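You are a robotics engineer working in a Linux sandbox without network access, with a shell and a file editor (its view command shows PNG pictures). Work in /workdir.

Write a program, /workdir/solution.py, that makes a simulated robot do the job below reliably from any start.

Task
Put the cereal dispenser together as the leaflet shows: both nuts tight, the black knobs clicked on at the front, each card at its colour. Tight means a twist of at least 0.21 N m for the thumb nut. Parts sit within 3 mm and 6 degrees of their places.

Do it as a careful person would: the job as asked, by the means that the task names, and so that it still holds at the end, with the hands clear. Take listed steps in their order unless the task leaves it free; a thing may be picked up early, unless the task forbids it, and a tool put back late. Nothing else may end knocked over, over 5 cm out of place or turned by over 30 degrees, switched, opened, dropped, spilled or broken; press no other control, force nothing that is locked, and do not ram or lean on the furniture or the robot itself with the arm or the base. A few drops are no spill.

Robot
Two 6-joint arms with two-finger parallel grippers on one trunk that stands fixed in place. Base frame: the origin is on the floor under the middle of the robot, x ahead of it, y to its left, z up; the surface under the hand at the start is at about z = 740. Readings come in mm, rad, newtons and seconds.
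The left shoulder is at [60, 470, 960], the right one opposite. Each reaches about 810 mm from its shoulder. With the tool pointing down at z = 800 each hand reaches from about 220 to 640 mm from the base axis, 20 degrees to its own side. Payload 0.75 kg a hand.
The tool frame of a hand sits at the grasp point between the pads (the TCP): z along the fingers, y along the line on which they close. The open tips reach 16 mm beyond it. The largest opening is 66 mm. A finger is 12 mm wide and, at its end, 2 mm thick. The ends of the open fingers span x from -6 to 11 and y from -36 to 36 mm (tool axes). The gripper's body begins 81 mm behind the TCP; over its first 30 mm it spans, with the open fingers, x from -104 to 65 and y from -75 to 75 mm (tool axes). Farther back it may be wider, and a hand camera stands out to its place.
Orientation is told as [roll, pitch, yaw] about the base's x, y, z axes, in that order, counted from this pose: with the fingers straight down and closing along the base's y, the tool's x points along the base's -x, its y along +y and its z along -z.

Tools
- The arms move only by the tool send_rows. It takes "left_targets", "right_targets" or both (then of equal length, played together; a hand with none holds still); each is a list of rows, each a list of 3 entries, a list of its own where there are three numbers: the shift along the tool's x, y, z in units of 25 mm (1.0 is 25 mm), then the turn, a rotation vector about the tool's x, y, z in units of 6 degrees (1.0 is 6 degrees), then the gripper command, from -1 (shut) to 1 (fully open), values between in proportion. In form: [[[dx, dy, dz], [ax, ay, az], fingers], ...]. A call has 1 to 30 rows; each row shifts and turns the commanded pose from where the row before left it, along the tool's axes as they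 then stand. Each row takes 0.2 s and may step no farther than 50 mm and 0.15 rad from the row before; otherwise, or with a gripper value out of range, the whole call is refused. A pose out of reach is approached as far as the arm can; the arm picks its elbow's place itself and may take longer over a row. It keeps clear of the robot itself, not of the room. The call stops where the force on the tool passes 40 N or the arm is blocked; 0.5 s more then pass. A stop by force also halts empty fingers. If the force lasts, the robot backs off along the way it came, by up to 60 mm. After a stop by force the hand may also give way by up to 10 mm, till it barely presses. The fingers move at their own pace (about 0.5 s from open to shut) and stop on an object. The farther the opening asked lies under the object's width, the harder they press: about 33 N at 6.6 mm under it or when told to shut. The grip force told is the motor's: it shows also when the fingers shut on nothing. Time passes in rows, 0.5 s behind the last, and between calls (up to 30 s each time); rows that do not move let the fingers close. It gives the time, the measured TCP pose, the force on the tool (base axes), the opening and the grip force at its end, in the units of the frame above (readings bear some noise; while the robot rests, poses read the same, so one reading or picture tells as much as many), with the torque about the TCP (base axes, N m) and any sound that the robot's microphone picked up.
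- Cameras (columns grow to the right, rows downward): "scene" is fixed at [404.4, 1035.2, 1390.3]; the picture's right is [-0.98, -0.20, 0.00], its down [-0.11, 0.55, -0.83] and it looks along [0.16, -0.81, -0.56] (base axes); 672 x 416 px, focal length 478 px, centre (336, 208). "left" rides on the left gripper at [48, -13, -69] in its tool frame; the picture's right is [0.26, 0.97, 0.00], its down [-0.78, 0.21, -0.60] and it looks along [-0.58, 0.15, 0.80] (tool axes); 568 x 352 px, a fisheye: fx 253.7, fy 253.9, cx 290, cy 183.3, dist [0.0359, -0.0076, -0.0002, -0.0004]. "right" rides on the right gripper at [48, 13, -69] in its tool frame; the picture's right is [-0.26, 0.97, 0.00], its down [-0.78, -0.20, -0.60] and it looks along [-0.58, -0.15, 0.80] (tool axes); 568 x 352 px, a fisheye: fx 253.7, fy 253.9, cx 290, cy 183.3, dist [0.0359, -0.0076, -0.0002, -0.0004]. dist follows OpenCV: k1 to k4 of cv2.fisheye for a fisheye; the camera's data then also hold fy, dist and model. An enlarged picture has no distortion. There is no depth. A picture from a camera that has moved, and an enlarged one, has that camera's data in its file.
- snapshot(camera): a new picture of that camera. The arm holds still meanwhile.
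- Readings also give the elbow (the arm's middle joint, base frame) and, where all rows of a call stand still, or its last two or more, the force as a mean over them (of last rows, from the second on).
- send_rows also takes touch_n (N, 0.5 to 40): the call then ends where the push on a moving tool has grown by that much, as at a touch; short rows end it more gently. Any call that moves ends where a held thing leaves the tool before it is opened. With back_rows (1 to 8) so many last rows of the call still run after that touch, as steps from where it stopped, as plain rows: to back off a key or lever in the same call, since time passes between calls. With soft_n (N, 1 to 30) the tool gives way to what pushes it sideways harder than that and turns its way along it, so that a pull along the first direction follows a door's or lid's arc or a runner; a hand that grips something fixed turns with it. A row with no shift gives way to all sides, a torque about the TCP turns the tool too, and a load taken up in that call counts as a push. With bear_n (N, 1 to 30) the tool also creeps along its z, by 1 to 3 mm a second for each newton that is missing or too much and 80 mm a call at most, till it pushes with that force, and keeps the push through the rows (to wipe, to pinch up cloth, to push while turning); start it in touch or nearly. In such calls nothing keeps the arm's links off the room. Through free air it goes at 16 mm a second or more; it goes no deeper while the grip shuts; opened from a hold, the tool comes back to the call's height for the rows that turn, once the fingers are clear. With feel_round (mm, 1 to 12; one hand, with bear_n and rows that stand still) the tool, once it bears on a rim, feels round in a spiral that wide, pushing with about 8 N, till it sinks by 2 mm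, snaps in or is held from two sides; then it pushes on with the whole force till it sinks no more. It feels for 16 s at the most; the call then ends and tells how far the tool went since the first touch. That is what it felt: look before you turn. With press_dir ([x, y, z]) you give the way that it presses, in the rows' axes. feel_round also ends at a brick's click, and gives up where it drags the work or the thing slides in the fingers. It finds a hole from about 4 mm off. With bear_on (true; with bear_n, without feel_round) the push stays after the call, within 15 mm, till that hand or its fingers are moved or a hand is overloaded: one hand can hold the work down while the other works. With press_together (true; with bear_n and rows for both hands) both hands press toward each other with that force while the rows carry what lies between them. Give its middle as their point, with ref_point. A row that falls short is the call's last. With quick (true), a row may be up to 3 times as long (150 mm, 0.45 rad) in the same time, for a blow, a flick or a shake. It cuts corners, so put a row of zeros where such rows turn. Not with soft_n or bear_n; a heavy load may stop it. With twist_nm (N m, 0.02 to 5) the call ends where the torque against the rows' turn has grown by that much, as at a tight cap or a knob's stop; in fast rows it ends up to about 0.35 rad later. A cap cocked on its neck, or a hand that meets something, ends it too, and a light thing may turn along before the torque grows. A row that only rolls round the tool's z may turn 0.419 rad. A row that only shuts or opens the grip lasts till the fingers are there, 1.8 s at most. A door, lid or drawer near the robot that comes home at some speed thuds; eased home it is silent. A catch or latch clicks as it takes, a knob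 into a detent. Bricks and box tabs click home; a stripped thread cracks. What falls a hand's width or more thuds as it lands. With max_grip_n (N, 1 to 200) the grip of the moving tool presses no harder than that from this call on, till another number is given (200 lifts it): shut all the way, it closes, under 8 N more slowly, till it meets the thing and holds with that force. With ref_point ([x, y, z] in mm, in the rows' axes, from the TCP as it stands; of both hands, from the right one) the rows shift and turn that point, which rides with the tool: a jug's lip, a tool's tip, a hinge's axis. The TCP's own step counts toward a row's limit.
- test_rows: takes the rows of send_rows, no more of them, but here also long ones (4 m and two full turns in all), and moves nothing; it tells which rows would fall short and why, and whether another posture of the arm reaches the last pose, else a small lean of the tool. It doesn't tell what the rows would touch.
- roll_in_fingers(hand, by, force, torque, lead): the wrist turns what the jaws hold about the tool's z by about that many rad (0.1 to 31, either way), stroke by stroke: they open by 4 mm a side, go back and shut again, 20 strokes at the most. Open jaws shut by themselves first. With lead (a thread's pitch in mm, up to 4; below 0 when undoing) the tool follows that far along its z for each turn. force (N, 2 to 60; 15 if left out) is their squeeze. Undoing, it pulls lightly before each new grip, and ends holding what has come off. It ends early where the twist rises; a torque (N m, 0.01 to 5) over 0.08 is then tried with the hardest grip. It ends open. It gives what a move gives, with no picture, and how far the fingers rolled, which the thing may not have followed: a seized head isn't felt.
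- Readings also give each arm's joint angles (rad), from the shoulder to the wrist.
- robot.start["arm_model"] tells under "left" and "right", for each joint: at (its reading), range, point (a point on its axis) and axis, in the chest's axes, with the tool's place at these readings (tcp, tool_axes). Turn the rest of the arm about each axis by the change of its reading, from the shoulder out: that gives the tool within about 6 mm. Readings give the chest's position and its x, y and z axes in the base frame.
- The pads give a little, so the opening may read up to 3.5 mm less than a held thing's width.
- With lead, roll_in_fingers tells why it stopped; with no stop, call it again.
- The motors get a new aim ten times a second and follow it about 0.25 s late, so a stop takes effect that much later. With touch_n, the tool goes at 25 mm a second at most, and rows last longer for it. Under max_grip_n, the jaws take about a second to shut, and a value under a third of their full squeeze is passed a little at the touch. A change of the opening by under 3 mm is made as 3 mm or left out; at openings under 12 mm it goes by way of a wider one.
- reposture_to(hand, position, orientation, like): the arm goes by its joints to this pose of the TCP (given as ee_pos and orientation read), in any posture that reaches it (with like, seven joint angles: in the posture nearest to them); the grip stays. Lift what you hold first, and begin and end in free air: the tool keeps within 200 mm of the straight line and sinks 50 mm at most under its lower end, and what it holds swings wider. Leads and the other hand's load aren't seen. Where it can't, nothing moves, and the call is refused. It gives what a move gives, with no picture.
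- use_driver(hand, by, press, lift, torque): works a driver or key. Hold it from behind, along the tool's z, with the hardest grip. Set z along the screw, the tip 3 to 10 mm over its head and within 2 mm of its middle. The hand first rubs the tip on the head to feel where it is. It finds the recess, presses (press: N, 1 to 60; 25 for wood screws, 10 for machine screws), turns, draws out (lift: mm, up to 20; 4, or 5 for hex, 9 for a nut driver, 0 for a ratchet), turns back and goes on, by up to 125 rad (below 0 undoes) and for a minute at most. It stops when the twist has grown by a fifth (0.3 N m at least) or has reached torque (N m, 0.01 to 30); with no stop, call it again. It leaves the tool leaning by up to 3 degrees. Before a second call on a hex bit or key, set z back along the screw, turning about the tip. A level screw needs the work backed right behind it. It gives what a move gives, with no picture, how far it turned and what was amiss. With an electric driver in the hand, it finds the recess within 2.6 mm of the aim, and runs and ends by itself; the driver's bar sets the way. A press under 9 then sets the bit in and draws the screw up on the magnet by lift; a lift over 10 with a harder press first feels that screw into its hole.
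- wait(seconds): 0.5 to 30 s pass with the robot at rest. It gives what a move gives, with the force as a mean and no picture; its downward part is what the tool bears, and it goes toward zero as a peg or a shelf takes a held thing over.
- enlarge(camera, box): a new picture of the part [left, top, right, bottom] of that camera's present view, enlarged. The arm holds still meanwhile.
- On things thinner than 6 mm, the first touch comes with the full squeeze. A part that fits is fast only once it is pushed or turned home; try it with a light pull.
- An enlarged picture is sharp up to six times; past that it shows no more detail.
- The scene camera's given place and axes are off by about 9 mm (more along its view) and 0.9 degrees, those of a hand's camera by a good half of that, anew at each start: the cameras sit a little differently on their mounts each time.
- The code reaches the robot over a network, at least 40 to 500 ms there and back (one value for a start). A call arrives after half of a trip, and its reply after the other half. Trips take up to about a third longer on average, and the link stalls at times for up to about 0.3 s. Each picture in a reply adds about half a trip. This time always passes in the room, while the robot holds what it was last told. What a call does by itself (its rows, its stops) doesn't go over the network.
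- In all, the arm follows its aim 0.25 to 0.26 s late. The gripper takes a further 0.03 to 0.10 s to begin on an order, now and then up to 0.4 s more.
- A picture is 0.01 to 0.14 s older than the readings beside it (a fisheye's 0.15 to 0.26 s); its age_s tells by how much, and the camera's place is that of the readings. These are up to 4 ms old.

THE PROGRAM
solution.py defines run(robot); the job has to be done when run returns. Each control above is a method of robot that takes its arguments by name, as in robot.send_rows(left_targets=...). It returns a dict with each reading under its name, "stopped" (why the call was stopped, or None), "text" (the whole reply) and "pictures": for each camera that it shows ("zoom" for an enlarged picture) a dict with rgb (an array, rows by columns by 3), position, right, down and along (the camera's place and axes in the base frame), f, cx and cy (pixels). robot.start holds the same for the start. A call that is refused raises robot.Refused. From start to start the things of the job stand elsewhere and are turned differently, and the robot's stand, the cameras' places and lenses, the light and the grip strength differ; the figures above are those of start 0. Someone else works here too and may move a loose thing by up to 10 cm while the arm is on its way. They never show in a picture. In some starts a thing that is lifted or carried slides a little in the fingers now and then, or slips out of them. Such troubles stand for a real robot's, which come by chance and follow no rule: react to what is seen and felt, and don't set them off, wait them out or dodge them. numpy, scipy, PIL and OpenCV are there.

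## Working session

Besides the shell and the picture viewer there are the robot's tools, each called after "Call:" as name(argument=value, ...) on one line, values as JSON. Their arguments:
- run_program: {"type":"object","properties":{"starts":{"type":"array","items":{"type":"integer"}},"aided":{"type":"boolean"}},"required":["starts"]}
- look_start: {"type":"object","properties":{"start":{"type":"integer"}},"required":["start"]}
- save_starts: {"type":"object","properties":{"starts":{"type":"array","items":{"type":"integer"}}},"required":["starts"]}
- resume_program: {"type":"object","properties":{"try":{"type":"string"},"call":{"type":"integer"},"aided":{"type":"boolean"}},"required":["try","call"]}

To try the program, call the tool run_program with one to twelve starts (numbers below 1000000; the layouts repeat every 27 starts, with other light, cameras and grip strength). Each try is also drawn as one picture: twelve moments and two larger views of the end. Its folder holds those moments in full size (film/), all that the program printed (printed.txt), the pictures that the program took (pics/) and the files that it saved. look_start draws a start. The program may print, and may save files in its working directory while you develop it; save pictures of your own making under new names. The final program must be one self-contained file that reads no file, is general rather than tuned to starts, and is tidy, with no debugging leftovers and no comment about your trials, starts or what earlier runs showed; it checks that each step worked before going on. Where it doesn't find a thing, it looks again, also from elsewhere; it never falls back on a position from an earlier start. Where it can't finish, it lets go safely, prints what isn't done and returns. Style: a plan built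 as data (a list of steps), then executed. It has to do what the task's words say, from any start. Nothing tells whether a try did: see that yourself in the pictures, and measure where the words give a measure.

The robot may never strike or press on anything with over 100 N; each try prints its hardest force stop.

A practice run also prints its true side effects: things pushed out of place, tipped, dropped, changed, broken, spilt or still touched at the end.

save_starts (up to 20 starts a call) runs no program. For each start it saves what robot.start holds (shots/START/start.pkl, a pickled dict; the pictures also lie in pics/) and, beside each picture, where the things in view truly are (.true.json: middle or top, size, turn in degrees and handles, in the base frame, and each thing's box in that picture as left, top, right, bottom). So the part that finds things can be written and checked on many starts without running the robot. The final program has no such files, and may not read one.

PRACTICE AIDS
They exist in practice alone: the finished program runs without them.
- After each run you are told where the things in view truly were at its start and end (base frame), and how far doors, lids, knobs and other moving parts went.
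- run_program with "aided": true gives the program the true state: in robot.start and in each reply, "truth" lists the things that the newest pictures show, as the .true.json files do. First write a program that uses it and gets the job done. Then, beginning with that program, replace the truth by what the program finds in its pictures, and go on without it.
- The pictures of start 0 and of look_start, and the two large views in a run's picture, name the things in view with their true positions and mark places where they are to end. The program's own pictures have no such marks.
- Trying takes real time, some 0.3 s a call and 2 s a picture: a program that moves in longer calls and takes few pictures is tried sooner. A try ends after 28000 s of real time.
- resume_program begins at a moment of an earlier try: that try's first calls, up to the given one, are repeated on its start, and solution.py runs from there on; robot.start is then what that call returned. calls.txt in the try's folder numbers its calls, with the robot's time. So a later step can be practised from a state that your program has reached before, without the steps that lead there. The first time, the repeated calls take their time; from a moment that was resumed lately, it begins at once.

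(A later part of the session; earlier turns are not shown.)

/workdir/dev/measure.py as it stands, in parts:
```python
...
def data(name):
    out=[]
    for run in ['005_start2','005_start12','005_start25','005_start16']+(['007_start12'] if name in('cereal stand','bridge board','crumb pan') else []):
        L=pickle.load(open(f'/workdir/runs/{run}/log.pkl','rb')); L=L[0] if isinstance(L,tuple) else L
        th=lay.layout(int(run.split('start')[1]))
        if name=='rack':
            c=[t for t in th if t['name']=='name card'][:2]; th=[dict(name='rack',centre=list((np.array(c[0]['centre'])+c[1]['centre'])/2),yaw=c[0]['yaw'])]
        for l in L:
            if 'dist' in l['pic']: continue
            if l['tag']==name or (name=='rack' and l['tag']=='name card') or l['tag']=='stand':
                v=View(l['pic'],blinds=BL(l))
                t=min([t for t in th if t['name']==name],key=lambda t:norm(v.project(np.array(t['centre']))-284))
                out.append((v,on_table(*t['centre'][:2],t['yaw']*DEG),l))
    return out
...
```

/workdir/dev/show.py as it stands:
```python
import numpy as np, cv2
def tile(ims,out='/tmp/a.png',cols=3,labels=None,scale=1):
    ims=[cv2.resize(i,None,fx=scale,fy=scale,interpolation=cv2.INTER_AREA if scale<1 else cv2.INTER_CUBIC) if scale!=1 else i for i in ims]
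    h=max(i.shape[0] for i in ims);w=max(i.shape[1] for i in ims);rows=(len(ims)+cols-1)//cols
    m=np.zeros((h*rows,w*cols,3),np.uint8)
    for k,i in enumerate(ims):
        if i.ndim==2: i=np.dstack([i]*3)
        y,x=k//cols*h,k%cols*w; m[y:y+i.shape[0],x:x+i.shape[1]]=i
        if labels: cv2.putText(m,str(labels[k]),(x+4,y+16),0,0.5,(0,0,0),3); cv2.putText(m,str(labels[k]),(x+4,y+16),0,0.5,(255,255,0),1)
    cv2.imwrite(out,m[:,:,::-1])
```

Call:
resume_program(try="022_start3", call=420, aided=true)

```text
start 3: the program ran to its end; ended at 899 s after 114 calls; force stops 0; side effects: none; picture: runs/023_start3/film.png
truly, at the start (base frame, mm): cereal stand middle [621.0, -138.0, 806.0], turned 176.0 degrees; crumb pan middle [313.0, -86.0, 749.0], turned -84.0 degrees; bridge board middle [410.0, -100.0, 746.0], turned -95.0 degrees; cereal chute middle [336.0, 237.0, 782.0], turned 100.0 degrees; paddle wheel middle [397.0, 130.0, 760.0], turned -118.0 degrees; cereal hopper middle [529.0, 137.0, 789.0], turned -120.0 degrees; hopper lid middle [484.0, 384.0, 756.0], turned -15.0 degrees; cereal chute middle [519.0, -270.0, 782.0], turned 49.0 degrees; paddle wheel middle [384.0, -329.0, 760.0], turned -95.0 degrees; cereal hopper middle [690.0, -310.0, 789.0], turned -73.0 degrees; hopper lid middle [592.0, -519.0, 756.0], turned 136.0 degrees; name card middle [344.0, -462.0, 766.0], turned -64.0 degrees; name card middle [387.0, -441.0, 766.0], turned -64.0 degrees; thumb nut middle [324.0, 53.0, 747.0], turned -95.0 degrees; wheel knob middle [460.0, 241.0, 751.0], turned -132.0 degrees; thumb nut middle [306.0, -260.0, 747.0], turned 66.0 degrees
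truly, at the end (base frame, mm): cereal stand middle [444.0, -35.0, 806.0], turned -104.0 degrees; crumb pan middle [462.0, -40.0, 756.0], turned -104.0 degrees; bridge board middle [463.0, -41.0, 851.0], turned -104.0 degrees; cereal chute middle [336.0, 237.0, 782.0], turned 100.0 degrees; paddle wheel middle [591.0, 474.0, 760.0], turned -104.0 degrees; cereal hopper middle [578.0, 217.0, 789.0], turned -120.0 degrees; hopper lid middle [484.0, 384.0, 756.0], turned -15.0 degrees; cereal chute middle [519.0, -270.0, 782.0], turned 49.0 degrees; paddle wheel middle [384.0, -329.0, 760.0], turned -95.0 degrees; cereal hopper middle [690.0, -310.0, 789.0], turned -73.0 degrees; hopper lid middle [592.0, -519.0, 756.0], turned 136.0 degrees; name card middle [405.0, 33.0, 769.0], turned -104.0 degrees; name card middle [377.0, -79.0, 769.0], turned -104.0 degrees; thumb nut middle [493.0, 81.0, 865.0], turned -4.0 degrees; wheel knob middle [460.0, 241.0, 751.0], turned -132.0 degrees; thumb nut middle [306.0, -260.0, 747.0], turned 66.0 degrees
```

```bash
cd /workdir; W=220 dev/lg 023 | grep -v 'in hand' | sed "s/('cereal stand', //; s/, ('thumb nut', \[306.*//; s/('thumb nut', \[306.*//"
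```

```text
== 023_start3
[422 0s] check fit nut [0.66 0.79 19.89 0.41 0.43 0.99]
[428 715s] poised [0. 0.] 0.9 [0.27 0.23 19.66 0.35 0.21 0.13]
[429 716s] lowered [-0.73 0.93 9.56 1.19 0.62 0.14] q6 0.105 lag [3. -2. -15. -16. 12. 8.] w 26.1 [-10.7 10.2 -0.3] [-0.17, -0.14, -0.02]
[430 718s] deeper [-1.1 0.52 7.52 1.26 0.66 0.09] q6 0.105 lag [3. -0. -14. -14. 11. 8.] w 26.1 [-3.1 1.5 3.2] [0.24, 0.16, 0.01]
[431 719s] deeper [-1.1 0.52 7.52 1.26 0.66 0.09] q6 0.105 lag [3. 4. -15. -13. 9. 8.] w 25.7 [-0.8 0.6 6.9] [0.35, 0.31, -0.01]
[432 720s] deeper [-1.02 0.49 7.52 1.25 0.65 0.1 ] q6 0.105 lag [4. 4. -15. -13. 9. 8.] w 25.7 [-0.2 0.8 5.7] [0.27, 0.31, 0.03]
[434 720s] check fit nut [-0.69 0.32 7.52 0.21 0.05 0.33]
[434 720s] truth ('thumb nut', [440.0, 120.0, 872.0], -60.0, 0, [864.0, 879.0]) 
[435 722s] open [-0.68 0.91 3.73 0.58 0.16 0.23] q6 0.103 lag [4. -3. -14. -13. 9. 10.] w 41.9 [-10.3 9.4 -0.5] [0.0, -0.09, 0.01]
[437 725s] back [0.19 0.34 3.81 1.16 -0.98 153.07] q6 2.784 lag [4. -24. -15. -14. 11. 16.] w 41.9 [0.8 -1.5 0.1] [0.22, 0.2, -0.03]
[438 727s] shut [0.35 0.27 3.83 1.14 -0.95 153.36] q6 2.789 lag [4. -24. -15. -14. 12. 11.] w 28.1 [7.5 -7.6 4.3] [0.32, 0.29, 0.01]
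[439 728s] pressed [0.35 0.26 3.92 1.13 -0.94 153.25] q6 2.787 lag [3. 1. -15. -13. 8. 10.] w 28.1 [-12.2 9.4 3.9] [0.05, -0.16, 0.02]
[440 733s] rolled [-0.14 0.41 2.75 -1.09 1.28 -165.29] q6 -2.801 lag [3. -2. -13. -14. 8. -2.] w 28.1 [-11.6 10.2 0.2] [0.22, -0.21, 0.04]
[441 733s] truth [418.0, -5.0, 806.0], -91.0, 0, [740.0, 873.0]) ('thumb nut', [440.0, 120.0, 871.0], -20.0, 0, [863.0, 878.0]) 
[442 735s] open [-0.02 0.34 2.12 -1.11 1.27 -165.81] q6 -2.81 lag [2. -5. -14. -14. 11. 7.] w 41.9 [0.1 -0.6 2.6] [0.21, 0.22, 0.03]
[444 739s] back [0.12 -0.7 2.25 1.24 -0.79 152.57] q6 2.775 lag [4. -24. -14. -15. 11. 25.] w 41.9 [-4.4 2.6 -3.3] [-0.11, -0.24, 0.0]
[445 741s] shut [0.28 -0.53 2.32 1.13 -0.88 153.32] q6 2.789 lag [4. -24. -14. -13. 11. 11.] w 28.1 [7.7 -6.1 0.1] [0.23, 0.26, 0.0]
[446 742s] pressed [0.39 -0.46 2.23 1.23 -0.8 153.4 ] q6 2.789 lag [4. 2. -16. -15. 9. 8.] w 28.1 [-4.7 4.9 6.5] [-0.13, -0.24, -0.04]
[447 747s] rolled [0.54 -0.03 1.1 -0.84 1.17 -165.3 ] q6 -2.8 lag [3. -1. -16. -11. 10. -3.] w 28.1 [-11.6 11.4 0.4] [0.06, -0.4, 0.04]
[448 747s] truth [418.0, -5.0, 806.0], -91.0, 0, [740.0, 873.0]) ('thumb nut', [440.0, 120.0, 870.0], 20.0, 0, [862.0, 877.0]) 
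[449 748s] open [0.26 -0.02 0.75 -1.01 1.2 -165.83] q6 -2.81 lag [3. -1. -16. -12. 10. 7.] w 41.9 [-8.9 8.1 1. ] [-0.02, -0.19, -0.01]
[451 753s] back [0.43 -0.72 0.66 1.06 -0.91 152.79] q6 2.78 lag [3. -24. -15. -13. 11. 20.] w 41.9 [7.8 -7.4 0.5] [0.23, 0.22, -0.02]
[452 754s] shut [0.52 -1.39 0.38 0.96 -0.7 153.58] q6 2.794 lag [3. -25. -15. -14. 14. 6.] w 27.1 [10.1 -10.2 0.4] [0.3, 0.18, -0.05]
[453 755s] pressed [0.6 -1.37 0.47 1. -0.67 153.62] q6 2.794 lag [4. 1. -15. -14. 8. 8.] w 27.1 [-12.2 10.6 1.3] [-0.08, -0.23, 0.01]
[454 760s] rolled [1.24 -0.36 -0.86 -0.84 1.31 -164.63] q6 -2.789 lag [4. -3. -11. -11. 3. -9.] w 26.7 [-5.4 5.8 3.6] [0.25, 0.28, 0.11]
[455 760s] truth [418.0, -5.0, 806.0], -91.0, 0, [740.0, 873.0]) ('thumb nut', [440.0, 120.0, 869.0], 55.0, 0, [861.0, 876.0]) 
[456 762s] open [1.62 -1.54 -1.46 -0.74 0.81 -165.14] q6 -2.798 lag [4. -3. -13. -11. 11. 0.] w 41.6 [4.3 -4.1 4.9] [0.21, 0.23, 0.02]
[458 766s] back [1.85 -2.66 -0.65 0.65 -0.55 152.79] q6 2.78 lag [3. -24. -13. -13. 9. 20.] w 41.6 [5.5 -4.9 -0.3] [0.08, 0.15, 0.03]
[459 767s] shut [0.82 -3.27 -0.74 0.77 -0.36 153.56] q6 2.794 lag [2. -24. -13. -16. 11. 6.] w 26.1 [8.6 -9.4 2.5] [0.16, 0.41, -0.02]
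[460 769s] pressed [0.9 -3.31 -0.65 0.76 -0.34 153.57] q6 2.794 lag [4. 1. -15. -13. 9. 8.] w 26.1 [-4.9 3.7 4.8] [0.06, 0.03, -0.03]
[461 775s] rolled [3.89 -2.62 -2.12 -0.48 0.42 -164.81] q6 -2.794 lag [7. -2. -13. -8. 11. -4.] w 26.1 [-10.7 11.5 0. ] [0.03, -0.34, 0.05]
[462 775s] truth [419.0, -5.0, 806.0], -91.0, 0, [740.0, 873.0]) ('thumb nut', [442.0, 120.0, 867.0], 94.0, 0, [860.0, 875.0]) 
[463 776s] open [2.79 -3.13 -2.1 -0.48 0.39 -165.16] q6 -2.798 lag [5. -2. -13. -9. 11. 0.] w 41.9 [-7.9 7. 0.3] [0.0, -0.16, -0.02]
[465 780s] back [3.51 -4.25 -2.57 0.2 -0.16 153.21] q6 2.787 lag [4. -24. -16. -13. 15. 13.] w 41.9 [-2.2 2.7 -3.2] [-0.21, -0.09, 0.01]
[466 781s] shut [2.1 -4.38 -2.59 0.37 -0.16 153.54] q6 2.794 lag [2. -24. -17. -15. 14. 6.] w 25.7 [5.4 -5.5 0.3] [0.0, 0.4, -0.03]
[467 783s] pressed [2.38 -4.59 -2.67 0.36 -0.06 153.58] q6 2.794 lag [4. 1. -15. -14. 10. 8.] w 25.7 [-3.7 4. 8.4] [-0.14, -0.24, -0.01]
[468 789s] rolled [5.92 -4.06 -4.01 -0.09 -0.22 -164.49] q6 -2.789 lag [8. -1. -15. -8. 15. -9.] w 25.7 [1.2 0.3 2. ] [0.39, 0.16, 0.01]
[469 789s] truth [420.0, -5.0, 806.0], -92.0, 0, [740.0, 873.0]) ('thumb nut', [444.0, 120.0, 866.0], 136.0, 0, [859.0, 874.0]) 
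[470 791s] open [4.28 -4.81 -3.8 -0.21 -0.31 -164.9 ] q6 -2.794 lag [6. -1. -14. -10. 16. -4.] w 41.9 [0.6 -0.9 3.1] [0.2, 0.05, 0.0]
[472 795s] back [4.6 -5.27 -4.08 -0.1 0.11 153.06] q6 2.784 lag [4. -25. -15. -13. 10. 16.] w 41.9 [6.3 -5. -0.2] [0.29, 0.11, -0.02]
[473 796s] shut [3.82 -5.67 -4.28 -0.03 0.23 153.71] q6 2.796 lag [3. -25. -16. -15. 12. 4.] w 26.1 [8.3 -8.9 2. ] [0.18, 0.32, 0.02]
[474 798s] pressed [3.9 -5.72 -4.18 -0.04 0.25 153.83] q6 2.798 lag [4. 1. -15. -13. 9. 6.] w 26.1 [-5.9 3.7 5.3] [0.0, -0.22, -0.07]
[475 805s] rolled [8.09 -5.62 -5.72 -0. -0.83 -163.91] q6 -2.782 lag [10. -3. -13. -11. 15. -14.] w 25.7 [-0.1 2.7 1.2] [-0.16, 0.14, 0.04]
[476 805s] truth [421.0, -5.0, 806.0], -92.0, 0, [740.0, 873.0]) ('thumb nut', [447.0, 119.0, 865.0], -180.0, 0, [858.0, 873.0]) 
[477 806s] open [5.73 -5.43 -6.62 -0.05 -0.57 -164.94] q6 -2.796 lag [6. -3. -16. -11. 15. 0.] w 41.9 [0.8 -0.1 3. ] [0.19, 0.05, -0.01]
[479 811s] back [6.6 -5.2 -6.19 -0.29 0.25 153.11] q6 2.782 lag [5. -22. -16. -13. 9. 18.] w 41.9 [0.8 -1.1 -0.8] [0.27, 0.12, -0.01]
[480 812s] shut [6.25 -5.93 -6. -0.22 0.58 153.96] q6 2.796 lag [5. -22. -17. -16. 12. 4.] w 0.0 [-7.4 6.6 -3.9] [-0.16, -0.35, -0.04]
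[481 813s] pressed [5.99 -6.65 -7.53 -0.12 0.73 154.27] q6 2.801 lag [3. -2. -14. -15. 12. 3.] w 0.0 [-5.3 4.9 2.3] [0.0, -0.13, -0.05]
[482 818s] rolled [5.94 -6.38 -7.54 -0.38 -1.02 -164.24] q6 -2.787 lag [3. -2. -14. -15. 12. -9.] w 0.0 [-1. 0.4 3.1] [0.08, 0.18, 0.03]
[483 818s] truth [434.0, -33.0, 806.0], -99.0, 0, [740.0, 873.0]) ('thumb nut', [473.0, 87.0, 865.0], 133.0, 0, [858.0, 873.0]) 
[484 820s] open [18.24 0.52 -8.45 0.95 0.29 -164.23] q6 -2.8 lag [22. -4. -14. 4. 2. 4.] w 40.3 [-0.3 7.7 4.3] [0.37, 0.08, 0.04]
[486 824s] back [18.26 -0.16 -8.94 -0.89 -0.65 154.09] q6 2.784 lag [4. -24. -17. -15. 13. 16.] w 41.6 [2.7 -2.5 -2.4] [-0.06, 0.04, 0.02]
[487 825s] shut [18.72 -0.21 -8.88 -1.06 -0.62 154.98] q6 2.8 lag [4. -24. -17. -13. 14. 0.] w 0.0 [4.1 -3.7 -0.6] [-0.03, 0.13, 0.01]
[488 827s] pressed [18.38 -0.12 -10.78 -0.83 -0.76 155.07] q6 2.801 lag [4. -3. -14. -15. 9. 7.] w 0.0 [-10. 7.8 1.1] [-0.01, -0.12, -0.03]
[489 832s] rolled [17.92 0.61 -12.32 0.77 0.49 -163.69] q6 -2.791 lag [3. -5. -15. -15. 8. -1.] w 0.0 [-11.5 10.7 -0.5] [-0.25, -0.21, 0.02]
[490 832s] truth [434.0, -34.0, 806.0], -99.0, 0, [740.0, 873.0]) ('thumb nut', [473.0, 86.0, 865.0], 132.0, 0, [858.0, 873.0]) 
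[491 833s] open [20.24 1.99 -12.43 0.82 0.7 -163.73] q6 -2.796 lag [8. -6. -15. -14. 6. 4.] w 41.2 [-7.8 8. 1.2] [0.12, 0.11, -0.04]
[493 838s] back [20.58 1.88 -12.39 -0.65 -1.22 154.35] q6 2.784 lag [4. -24. -15. -13. 9. 16.] w 41.6 [2.9 -1.7 -0.6] [0.29, 0.19, -0.05]
[494 839s] shut [20.33 1.69 -12.37 -0.6 -1.15 154.87] q6 2.793 lag [4. -24. -15. -14. 9. 7.] w 0.0 [3.7 -3.9 -1.2] [0.27, 0.17, 0.04]
[495 840s] pressed [19.86 1.19 -14.49 -0.32 -1.05 155.12] q6 2.796 lag [4. -3. -14. -17. 12. 5.] w 0.0 [-5.7 4.8 2.2] [0.1, -0.09, -0.05]
[496 845s] rolled [20.08 1.87 -15.86 0.66 1.05 -163.55] q6 -2.793 lag [3. -7. -12. -14. 9. -6.] w 0.0 [-1. -0.9 2.1] [0.26, 0.16, 0.02]
[497 845s] truth [434.0, -34.0, 806.0], -99.0, 0, [740.0, 873.0]) ('thumb nut', [474.0, 86.0, 865.0], 127.0, 0, [858.0, 873.0]) 
[498 846s] open [22.08 2.42 -15.9 0.77 0.99 -164.11] q6 -2.806 lag [7. -7. -13. -12. 11. 7.] w 41.2 [8.1 -4.2 8.7] [-0.09, 0.17, -0.07]
[500 851s] back [22.55 1.83 -15.69 -0.5 -1.26 154.48] q6 2.782 lag [5. -24. -14. -15. 10. 18.] w 41.6 [0.3 -2.1 -1.6] [0.07, 0.13, 0.0]
[501 852s] shut [22.59 1.28 -15.98 -0.61 -1.07 155.27] q6 2.796 lag [4. -24. -15. -15. 13. 4.] w 0.0 [9. -7.1 0.8] [0.24, 0.22, -0.03]
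[502 853s] pressed [21.88 1.33 -18.06 -0.22 -1.14 155.57] q6 2.8 lag [4. -3. -14. -17. 9. 4.] w 0.0 [-7.8 7.3 1.2] [0.06, -0.04, -0.03]
[503 858s] rolled [22.26 1.48 -19.5 0.71 0.86 -163.24] q6 -2.791 lag [3. -6. -14. -13. 12. -5.] w 0.0 [-5.8 3.3 1. ] [0.07, -0.05, -0.03]
[504 858s] truth [434.0, -34.0, 806.0], -99.0, 0, [740.0, 873.0]) ('thumb nut', [475.0, 86.0, 865.0], 84.0, 0, [857.0, 872.0]) 
[505 860s] open [24.94 2.7 -19.78 0.77 0.99 -163.76] q6 -2.805 lag [8. -6. -14. -12. 11. 9.] w 41.2 [0. 1.5 4.8] [-0.13, -0.07, -0.14]
[507 864s] back [24.98 1.1 -19.13 -0.67 -1.03 154.91] q6 2.786 lag [3. -24. -14. -15. 12. 14.] w 41.9 [-1.2 1.4 -1.4] [-0.18, -0.15, 0.0]
[508 865s] shut [24.53 2.05 -18.55 -0.46 -1.35 155.31] q6 2.793 lag [3. -23. -13. -15. 6. 7.] w 0.0 [-8.5 6.8 -3.2] [-0.26, -0.24, -0.01]
[509 867s] pressed [24.46 2.21 -21.13 -0.19 -1.77 155.36] q6 2.794 lag [3. -7. -10. -13. 5. 7.] w 0.0 [-6.2 4. 1.7] [0.14, 0.16, -0.02]
[510 872s] rolled [24.93 1.83 -21.62 0.74 1.07 -163.1 ] q6 -2.793 lag [4. -6. -12. -12. 11. -6.] w 0.0 [-1.7 1.5 2.5] [-0.01, 0.08, 0.03]
[511 872s] truth [436.0, -34.0, 806.0], -100.0, 0, [740.0, 873.0]) ('thumb nut', [479.0, 85.0, 865.0], 34.0, 0, [857.0, 872.0]) 
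[512 873s] open [26.43 3.06 -21.65 0.67 1.29 -163.64] q6 -2.806 lag [7. -6. -12. -13. 9. 7.] w 41.2 [3.5 -1.8 5.4] [0.14, 0.3, 0.0]
[514 878s] back [25.7 2.33 -21.43 -0.04 -1.44 155.08] q6 2.784 lag [4. -24. -14. -18. 9. 16.] w 41.6 [5.3 -5.1 -0.6] [0.22, 0.24, 0.01]
[515 879s] shut [26.37 2.6 -21.37 -0.29 -1.6 155.51] q6 2.793 lag [4. -24. -14. -14. 9. 7.] w 0.0 [3.7 -1.9 -0.5] [-0.01, 0.14, 0.0]
[516 880s] pressed [25.4 2.6 -24.69 0.2 -1.79 155.63] q6 2.794 lag [3. -6. -13. -17. 9. 7.] w 0.0 [-13.5 11.6 0.5] [-0.22, -0.18, 0.0]
[517 885s] rolled [25.51 3.64 -25.61 0.31 1.8 -163.02] q6 -2.796 lag [3. -7. -15. -15. 9. -3.] w 0.0 [-3.6 2.8 2.7] [0.17, 0.19, 0.0]
[518 885s] truth [444.0, -35.0, 806.0], -104.0, 0, [740.0, 873.0]) ('thumb nut', [493.0, 81.0, 865.0], -4.0, 0, [857.0, 872.0]) 
[519 886s] tighten [25.52 3.63 -25.61 0.3 1.84 -164.73] q6 -2.826 lag [3. -7. -15. -15. 9. 7.] w 0.0 [-5.8 4.9 1.1] [0.16, 0.08, 0.02]
[520 887s] tighten [25.52 3.63 -25.61 0.29 1.86 -165.58] q6 -2.841 lag [3. -7. -15. -15. 9. 2.] w 0.0 [-6.4 5. 0.9] [0.08, 0.04, 0.02]
[521 888s] tighten [25.52 3.62 -25.61 0.27 1.88 -166.61] q6 -2.859 lag [3. -7. -15. -15. 9. 0.] w 0.0 [-5. 4.8 1.6] [0.23, 0.18, 0.0]
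[522 889s] tighten [25.48 3.54 -25.61 0.26 1.89 -168.09] q6 -2.885 lag [3. -7. -15. -15. 9. 6.] w 0.0 [-5. 3.8 1.7] [0.28, 0.2, 0.01]
[523 890s] tighten [25.49 3.53 -25.61 0.25 1.91 -169.06] q6 -2.902 lag [3. -7. -15. -15. 9. 3.] w 0.0 [-5.5 4. 2.1] [0.24, 0.2, 0.02]
[524 890s] tighten [25.49 3.53 -25.61 0.24 1.93 -169.98] q6 -2.918 lag [3. -7. -15. -15. 9. -1.] w 0.0 [-5.4 3.9 1.4] [0.27, 0.17, 0.02]
[525 891s] tighten [25.49 3.52 -25.61 0.22 1.96 -171.4 ] q6 -2.943 lag [3. -7. -15. -15. 9. 4.] w 0.0 [-5.2 2.8 2.1] [0.27, 0.17, 0.03]
[526 892s] tighten [25.49 3.51 -25.61 0.21 1.98 -172.37] q6 -2.96 lag [3. -7. -15. -15. 9. 1.] w 0.0 [-4.7 4.5 1.8] [0.24, 0.19, 0.04]
[527 893s] tighten [25.5 3.5 -25.61 0.19 2. -173.57] q6 -2.981 lag [3. -7. -15. -15. 9. 2.] w 0.0 [-6. 4.3 1.3] [0.25, 0.17, 0.02]
[528 894s] tighten [25.5 3.5 -25.61 0.18 2.03 -174.65] q6 -3.0 lag [3. -7. -15. -15. 9. 1.] w 0.0 [-5.5 5.1 2.7] [0.23, 0.22, 0.01]
[529 894s] tighten [25.5 3.49 -25.61 0.16 2.05 -175.96] q6 -3.023 lag [3. -7. -15. -15. 9. 4.] w 0.0 [-4.8 4. 1.6] [0.23, 0.18, 0.0]
[530 895s] tighten [25.51 3.48 -25.61 0.15 2.08 -177.04] q6 -3.042 lag [3. -7. -15. -15. 9. 3.] w 0.0 [-4.5 4. 2. ] [0.23, 0.2, -0.02]
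[531 896s] tighten [25.51 3.47 -25.61 0.14 2.1 -178.07] q6 -3.06 lag [3. -7. -15. -15. 9. 1.] w 0.0 [-4.6 4. 1.8] [0.27, 0.18, 0.04]
[532 897s] tighten [24.66 3.11 -25.53 0.55 2.24 -178.37] q6 -3.06 lag [-1. -7. -15. -10. 9. -19.] w 0.0 [-9.2 9.7 -0.2] [-0.22, -0.1, 0.03]
[533 898s] open [24.57 2.96 -25.45 0.91 2.35 -178.72] q6 -3.063 lag [-3. -7. -15. -6. 9. -16.] w 41.6 [-1.1 2.3 3.1] [0.22, 0.2, 0.02]
[533 898s] time: 897.9
left_ee_pos: [461.2, 134.2, 853.6]
left_orientation: [-0.058, -0.026, 2.487]
left_ft_force: [-1.1, 2.3, 3.1]
left_mean force: [-4.72, 4.69, 1.76]
left_torque: [0.22, 0.2, 0.02]
left_gripper_width: 41.6
left_grasp_force: 0.1
left_joint angles: [0.719, 0.724, 0.0, 1.159, -0.058, 1.288, -3.063]
left_elbow: [242.9, 310.1, 1144.9]
right_ee_pos: [309.0, -40.7, 1009.4]
right_orientation: [-0.115, -0.813, 1.223]
right_ft_force: [-2.5, -5.8, 1.7]
right_mean force: [-2.4, -5.55, 1.45]
right_torque: [-0.2, 0.23, -0.02]
right_gripper_width: 66.0
right_grasp_force: 0.0
right_joint angles: [1.037, 0.042, 0.0, 1.911, 0.058, 0.372, -0.182]
right_elbow: [97.0, -408.0, 1256.9]
left joints allow a turn about the tool's z of: [0.0, -6.109]
chest position: [-0.1, -0.0, 959.8]
chest axes: [[1.0, 0.0, 0.0], [0.0, 1.0, 0.0], [0.0, 0.0, 1.0]]
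```

```bash
cd /workdir; wc -l src/*.py dev/*.py; cat solution.py; cat dev/harness.py; cat dev/lib.py; cat dev/ed.py
```

```text
   127 src/a_geometry.py
   127 src/b_shapes.py
   212 src/c_parts.py
   258 src/d_vision.py
   312 src/e_arm.py
   176 src/f_world.py
   185 src/g_room.py
   316 src/h_looks.py
   170 src/i_grips.py
   228 src/j_moves.py
   149 src/k_stand.py
   128 src/l_steps.py
    81 dev/base.py
    33 dev/calib.py
    28 dev/calib2.py
     6 dev/ed.py
    62 dev/fake.py
    17 dev/fing.py
    22 dev/fing2.py
    27 dev/fing3.py
    65 dev/fing4.py
    13 dev/fkfit.py
    86 dev/harness.py
    16 dev/hy.py
     6 dev/hy2.py
    34 dev/lay.py
    30 dev/lib.py
    67 dev/m8.py
    16 dev/m8b.py
    14 dev/m8c.py
    14 dev/m8d.py
    11 dev/meas.py
    59 dev/measure.py
     9 dev/mv1.py
    21 dev/mv2.py
    77 dev/pmodels.py
    13 dev/q1.py
    11 dev/rect.py
    60 dev/remodel.py
    10 dev/s12.py
    10 dev/show.py
    42 dev/t1.py
    24 dev/t2.py
    75 dev/t3.py
    14 dev/t4.py
    10 dev/t5.py
    21 dev/t6.py
     7 dev/t7.py
     8 dev/v8.py
    14 dev/vf.py
  3521 total
import sys
sys.path.insert(0,'/workdir/dev')
from harness import *
import lib
def run(robot):
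    w=state(robot,22,'h'); arm=w.left; nut=arm.held; seat=w.seat; cameras=[arm,None,w.right]
    def show(k): note(k,offset(nut,seat)*F,'q6',round(arm.q[5],3),'lag',(1000*(arm.aim-arm.q)).round(),'w',arm.width,arm.force,arm.reply['left_torque'])
    for k,spot in enumerate(spots(18)):
        if k%3==0: line_up(w,arm,seat,cameras,seat.depth+5)
        poise(arm,seat,spot)
        for _ in range(2):
            arm.lower(offset(nut,seat)[2]-seat.depth+6); show('lowered')
            if offset(nut,seat)[2]<seat.depth-3.5: break
        else:
            arm.lower(-8); continue
        break
    for _ in range(3):
        arm.lower(3); show('deeper')
    check_fit(w,arm,seat,cameras); truth(w,'nut')
    save(w,f'state_n_{w.robot.n}.pkl')
    for stroke in range(12):
        arm.grip(42); show('open')
        arm.jog(np.zeros(6),False)
        arm.roll(-2.8-arm.sign*arm.aim[5],0.41); show('back')
        arm.grip(0); show('shut')
        arm.lower(1.5); show('pressed')
        stopped=arm.roll(5.6,0.25,twist_nm=0.15); show('rolled')
        views=[zoom(w,w.right,seat.T[:3,3]+10*UP,35)]; dump_views(w,views,'roll'); truth(w,'nut','stand')
        if stopped: break
    save(w,f'state_t_{w.robot.n}.pkl')
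    for k in range(14):
        arm.roll(0.02,0.1); show('tighten')
        if abs(arm.reply['left_torque'][2])>0.4: break
    arm.grip(42); show('open'); note(arm.reply['text'])
    arm.lower(-40)
from lib import *
import lib,io,traceback
class Counter:
    def __init__(s,robot,n0=0): s._r=robot; s.start=robot.start; s.Refused=robot.Refused; s.n=n0; s.t=0; s.truth=None
    def __getattr__(s,k):
        f=getattr(s._r,k)
        def g(**kw):
            r=f(**kw); s.n+=1; s.t=r.get('time',s.t)
            if r.get('truth'): s.truth=r['truth']
            if r.get('stopped') or k=='roll_in_fingers' or 'ound' in r['text'].split('\n')[0]: note('CALL',k,r.get('stopped'),'|',' '.join(l for l in r['text'].split('\n') if not l.startswith(('left_','right_','chest','time')))[:300])
            elif any(x in r['text'] for x in('click','thud','crack')): note('SOUND',[l for l in r['text'].split('\n') if any(x in l for x in('click','thud','crack'))])
            return r
        return g
KINDS={k:v for k,v in vars(lib).items() if isinstance(v,Kind)}
class P(pickle.Pickler):
    def persistent_id(s,o):
        if isinstance(o,Counter): return 'robot'
        if isinstance(o,Kind): return next((k for k,v in KINDS.items() if v is o),None)
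def save(w,name):
    P(open(name,'wb')).dump((w,w.robot.start))
def restore(name,robot):
    class U(pickle.Unpickler):
        def persistent_load(s,i): return robot if i=='robot' else KINDS[i]
    w,start=U(open(name,'rb')).load(); robot.start=start
    return w
def begin(robot,resume=None,n0=0):
    c=Counter(robot,n0); lib.DEV['robot']=c; lib.DEV['log']=open('log.txt','w',buffering=1)
    if resume: return restore(resume,c)
    c.start={k:v for k,v in robot.start.items()}
    return World(c)
import re
def brief(w): return ' '.join(f'{t.kind.name[:3]}{np.r_[t.T[:3,3]-[0,0,740],yaw_of(t.T)/DEG].round().astype(int).tolist()}'.replace(' ','') for t in w.things)
def drive(robot,upto=None,frm=None,after=None):
    """frm=(run, index of the last step done)"""
    start=re.search(r'start(\d+)',os.getcwd()).group(1); first=0
    if frm:
        f=glob.glob(f'/workdir/runs/{frm[0]:03d}_start{start}*/state_{frm[1]}_*.pkl')[0]; first=frm[1]+1
        w=begin(robot,f,int(f.rsplit('_',1)[1][:-4]))
    else: w=begin(robot)
    try:
        for k,step in list(enumerate(lib.PLAN))[first:upto]:
            note('STEP',k,step.name)
            if not perform(w,step): note('FAILED',k,step.name); break
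            save(w,f'state_{k}_{w.robot.n}.pkl')
            if k<2: note(brief(w))
        else:
            if after: after(w)
    except Exception: note('ERROR',traceback.format_exc())
    note('END',brief(w))
    return w
def _case(w,things,views):
    for v in views:
        a=v.camera.parent
        if a and v.fisheye:
            d=apart(v.told,a.reading@w.mounts[a.side])
            if d[0]>.4: note('CREEP',a.side,round(d[0],2),round(d[1]*57,2),v.picture.get('age_s'))
    if not os.path.exists('/workdir/dev/KEEP'): return
    V=[(dict(v.picture,rgb=cv2.imencode('.jpg',v.rgb,[cv2.IMWRITE_JPEG_QUALITY,98,cv2.IMWRITE_JPEG_SAMPLING_FACTOR,cv2.IMWRITE_JPEG_SAMPLING_FACTOR_444])[1]),v.camera.parent) for v in views]
    P(open(f'case_{w.robot.n:04d}.pkl','wb')).dump((w,things,V))
lib.DEV['case']=_case
def case(f):
    class U(pickle.Unpickler):
        def persistent_load(s,i): return None if i=='robot' else KINDS[i]
    w,things,V=U(open(f,'rb')).load()
    return w,things,[w.view(dict(p,rgb=cv2.imdecode(p['rgb'],1)),a) for p,a in V]
_send=Arm.send
def _logged(s,rows,**o):
    q0=s.q; aim=s.aim; r=_send(s,rows,**o)
    pickle.dump(dict(n=s.robot.n,side=s.side,rows=len(rows),q0=q0,q=s.q,aim=aim,goal=s.goal,way=s.way.copy(),edges=s.edges.copy(),force=s.force,torque=s.reply[s.side+'_torque'],held=s.held and s.held.kind.name,by=[f.name for f in traceback.extract_stack()[-6:-1]],stopped=r,o=o),open('moves.pkl','ab'))
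    return r
Arm.send=_logged
def moves(d):
    f=open(f'/workdir/runs/{d}/moves.pkl','rb'); out=[]
    while True:
        try: out.append(pickle.load(f))
        except EOFError: return out
F=np.array([1,1,1,57,57,57])
def retry(w,fn):
    out=[]
    assert perform(w,Step('x',lambda w:out.append(fn())))
    return out[0]
def state(robot,run,k):
    start=re.search(r'start(\d+)',os.getcwd()).group(1)
    f=glob.glob(f'/workdir/runs/{run:03d}_start{start}*/state_{k}_*.pkl')[0]
    return begin(robot,f,int(f.rsplit('_',1)[1][:-4]))
def truth(w,*names): note('truth',*[(t['name'],t['centre'],t['yaw'],t['tilt'],t['foot_top_z']) for t in w.robot.truth or [] if any(n in t['name'] for n in names)])
import os,glob,sys,pickle,time,json
os.environ['OPENBLAS_NUM_THREADS']='1'
for _f in sorted(glob.glob('/workdir/src/[a-z]_*.py')):
    exec(compile(open(_f).read(),_f,'exec'))
from show import tile
np.set_printoptions(precision=2,suppress=True,linewidth=160)
def overlay(view,bodies,others=(),col=(0,255,0),im=None,most=2500,up=1):
    if im is None: im=cv2.resize(view.rgb,None,fx=up,fy=up,interpolation=cv2.INTER_CUBIC) if up>1 else view.rgb.copy()
    p,_=view.edge_points(bodies,others,most)
    if len(p):
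        for u in np.rint((view.project(p)+.5)*up-.5).astype(int):
            if 0<=u[1]<im.shape[0] and 0<=u[0]<im.shape[1]: im[u[1],u[0]]=col
    return im
DEV={'robot':None,'log':None,'t0':time.time(),'pic':0}
def note(*a,level=1):
    r=DEV['robot']; line=(f'[{r.n} {r.t:.0f}s {time.time()-DEV["t0"]:.0f}w] ' if r else '')+('. ' if level>1 else '')+' '.join(map(str,a))
    if DEV['log']: DEV['log'].write(line+'\n')
    elif level<=DEV.get('level',1): print(line)
def view_name(w,v): return (v.camera.parent.side if v.camera.parent else 'scene')+('' if v.fisheye else 'Z')
def dump_views(w,views,name=None):
    if not DEV['log']: return
    ims=[]
    for v in views:
        if v is None: continue
        w.recall(v); im=(255*(v.rgb/255.)**.75).astype(np.uint8)
        for t in w.things: overlay(v,[t.body],w.bodies([t]),(255,0,255) if t.parent in w.arms else (0,255,0),im,most=500)
        ims.append(im if im.shape[1]<700 else cv2.resize(im,(672,416),interpolation=cv2.INTER_AREA))
    if ims: tile(ims,f'v{DEV["robot"].n:04d}_{name or "survey"}.jpg',4 if len(ims)>6 else 3)
def keep_case(w,things,views):
    if DEV.get('case'): DEV['case'](w,things,views)
def sub(f,a,b,n=1):
    f='/workdir/src/'+[x for x in __import__('os').listdir('/workdir/src') if x.startswith(f+'_')][0] if len(f)==1 else f
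    s=open(f).read(); assert a in s,(f,a); open(f,'w').write(s.replace(a,b) if n==0 else s.replace(a,b,n))
def between(f,a,b,new):
    f='/workdir/src/'+[x for x in __import__('os').listdir('/workdir/src') if x.startswith(f+'_')][0] if len(f)==1 else f
    s=open(f).read(); i=s.index(a); j=s.index(b,i) if b else len(s); open(f,'w').write(s[:i]+new+s[j:])
```

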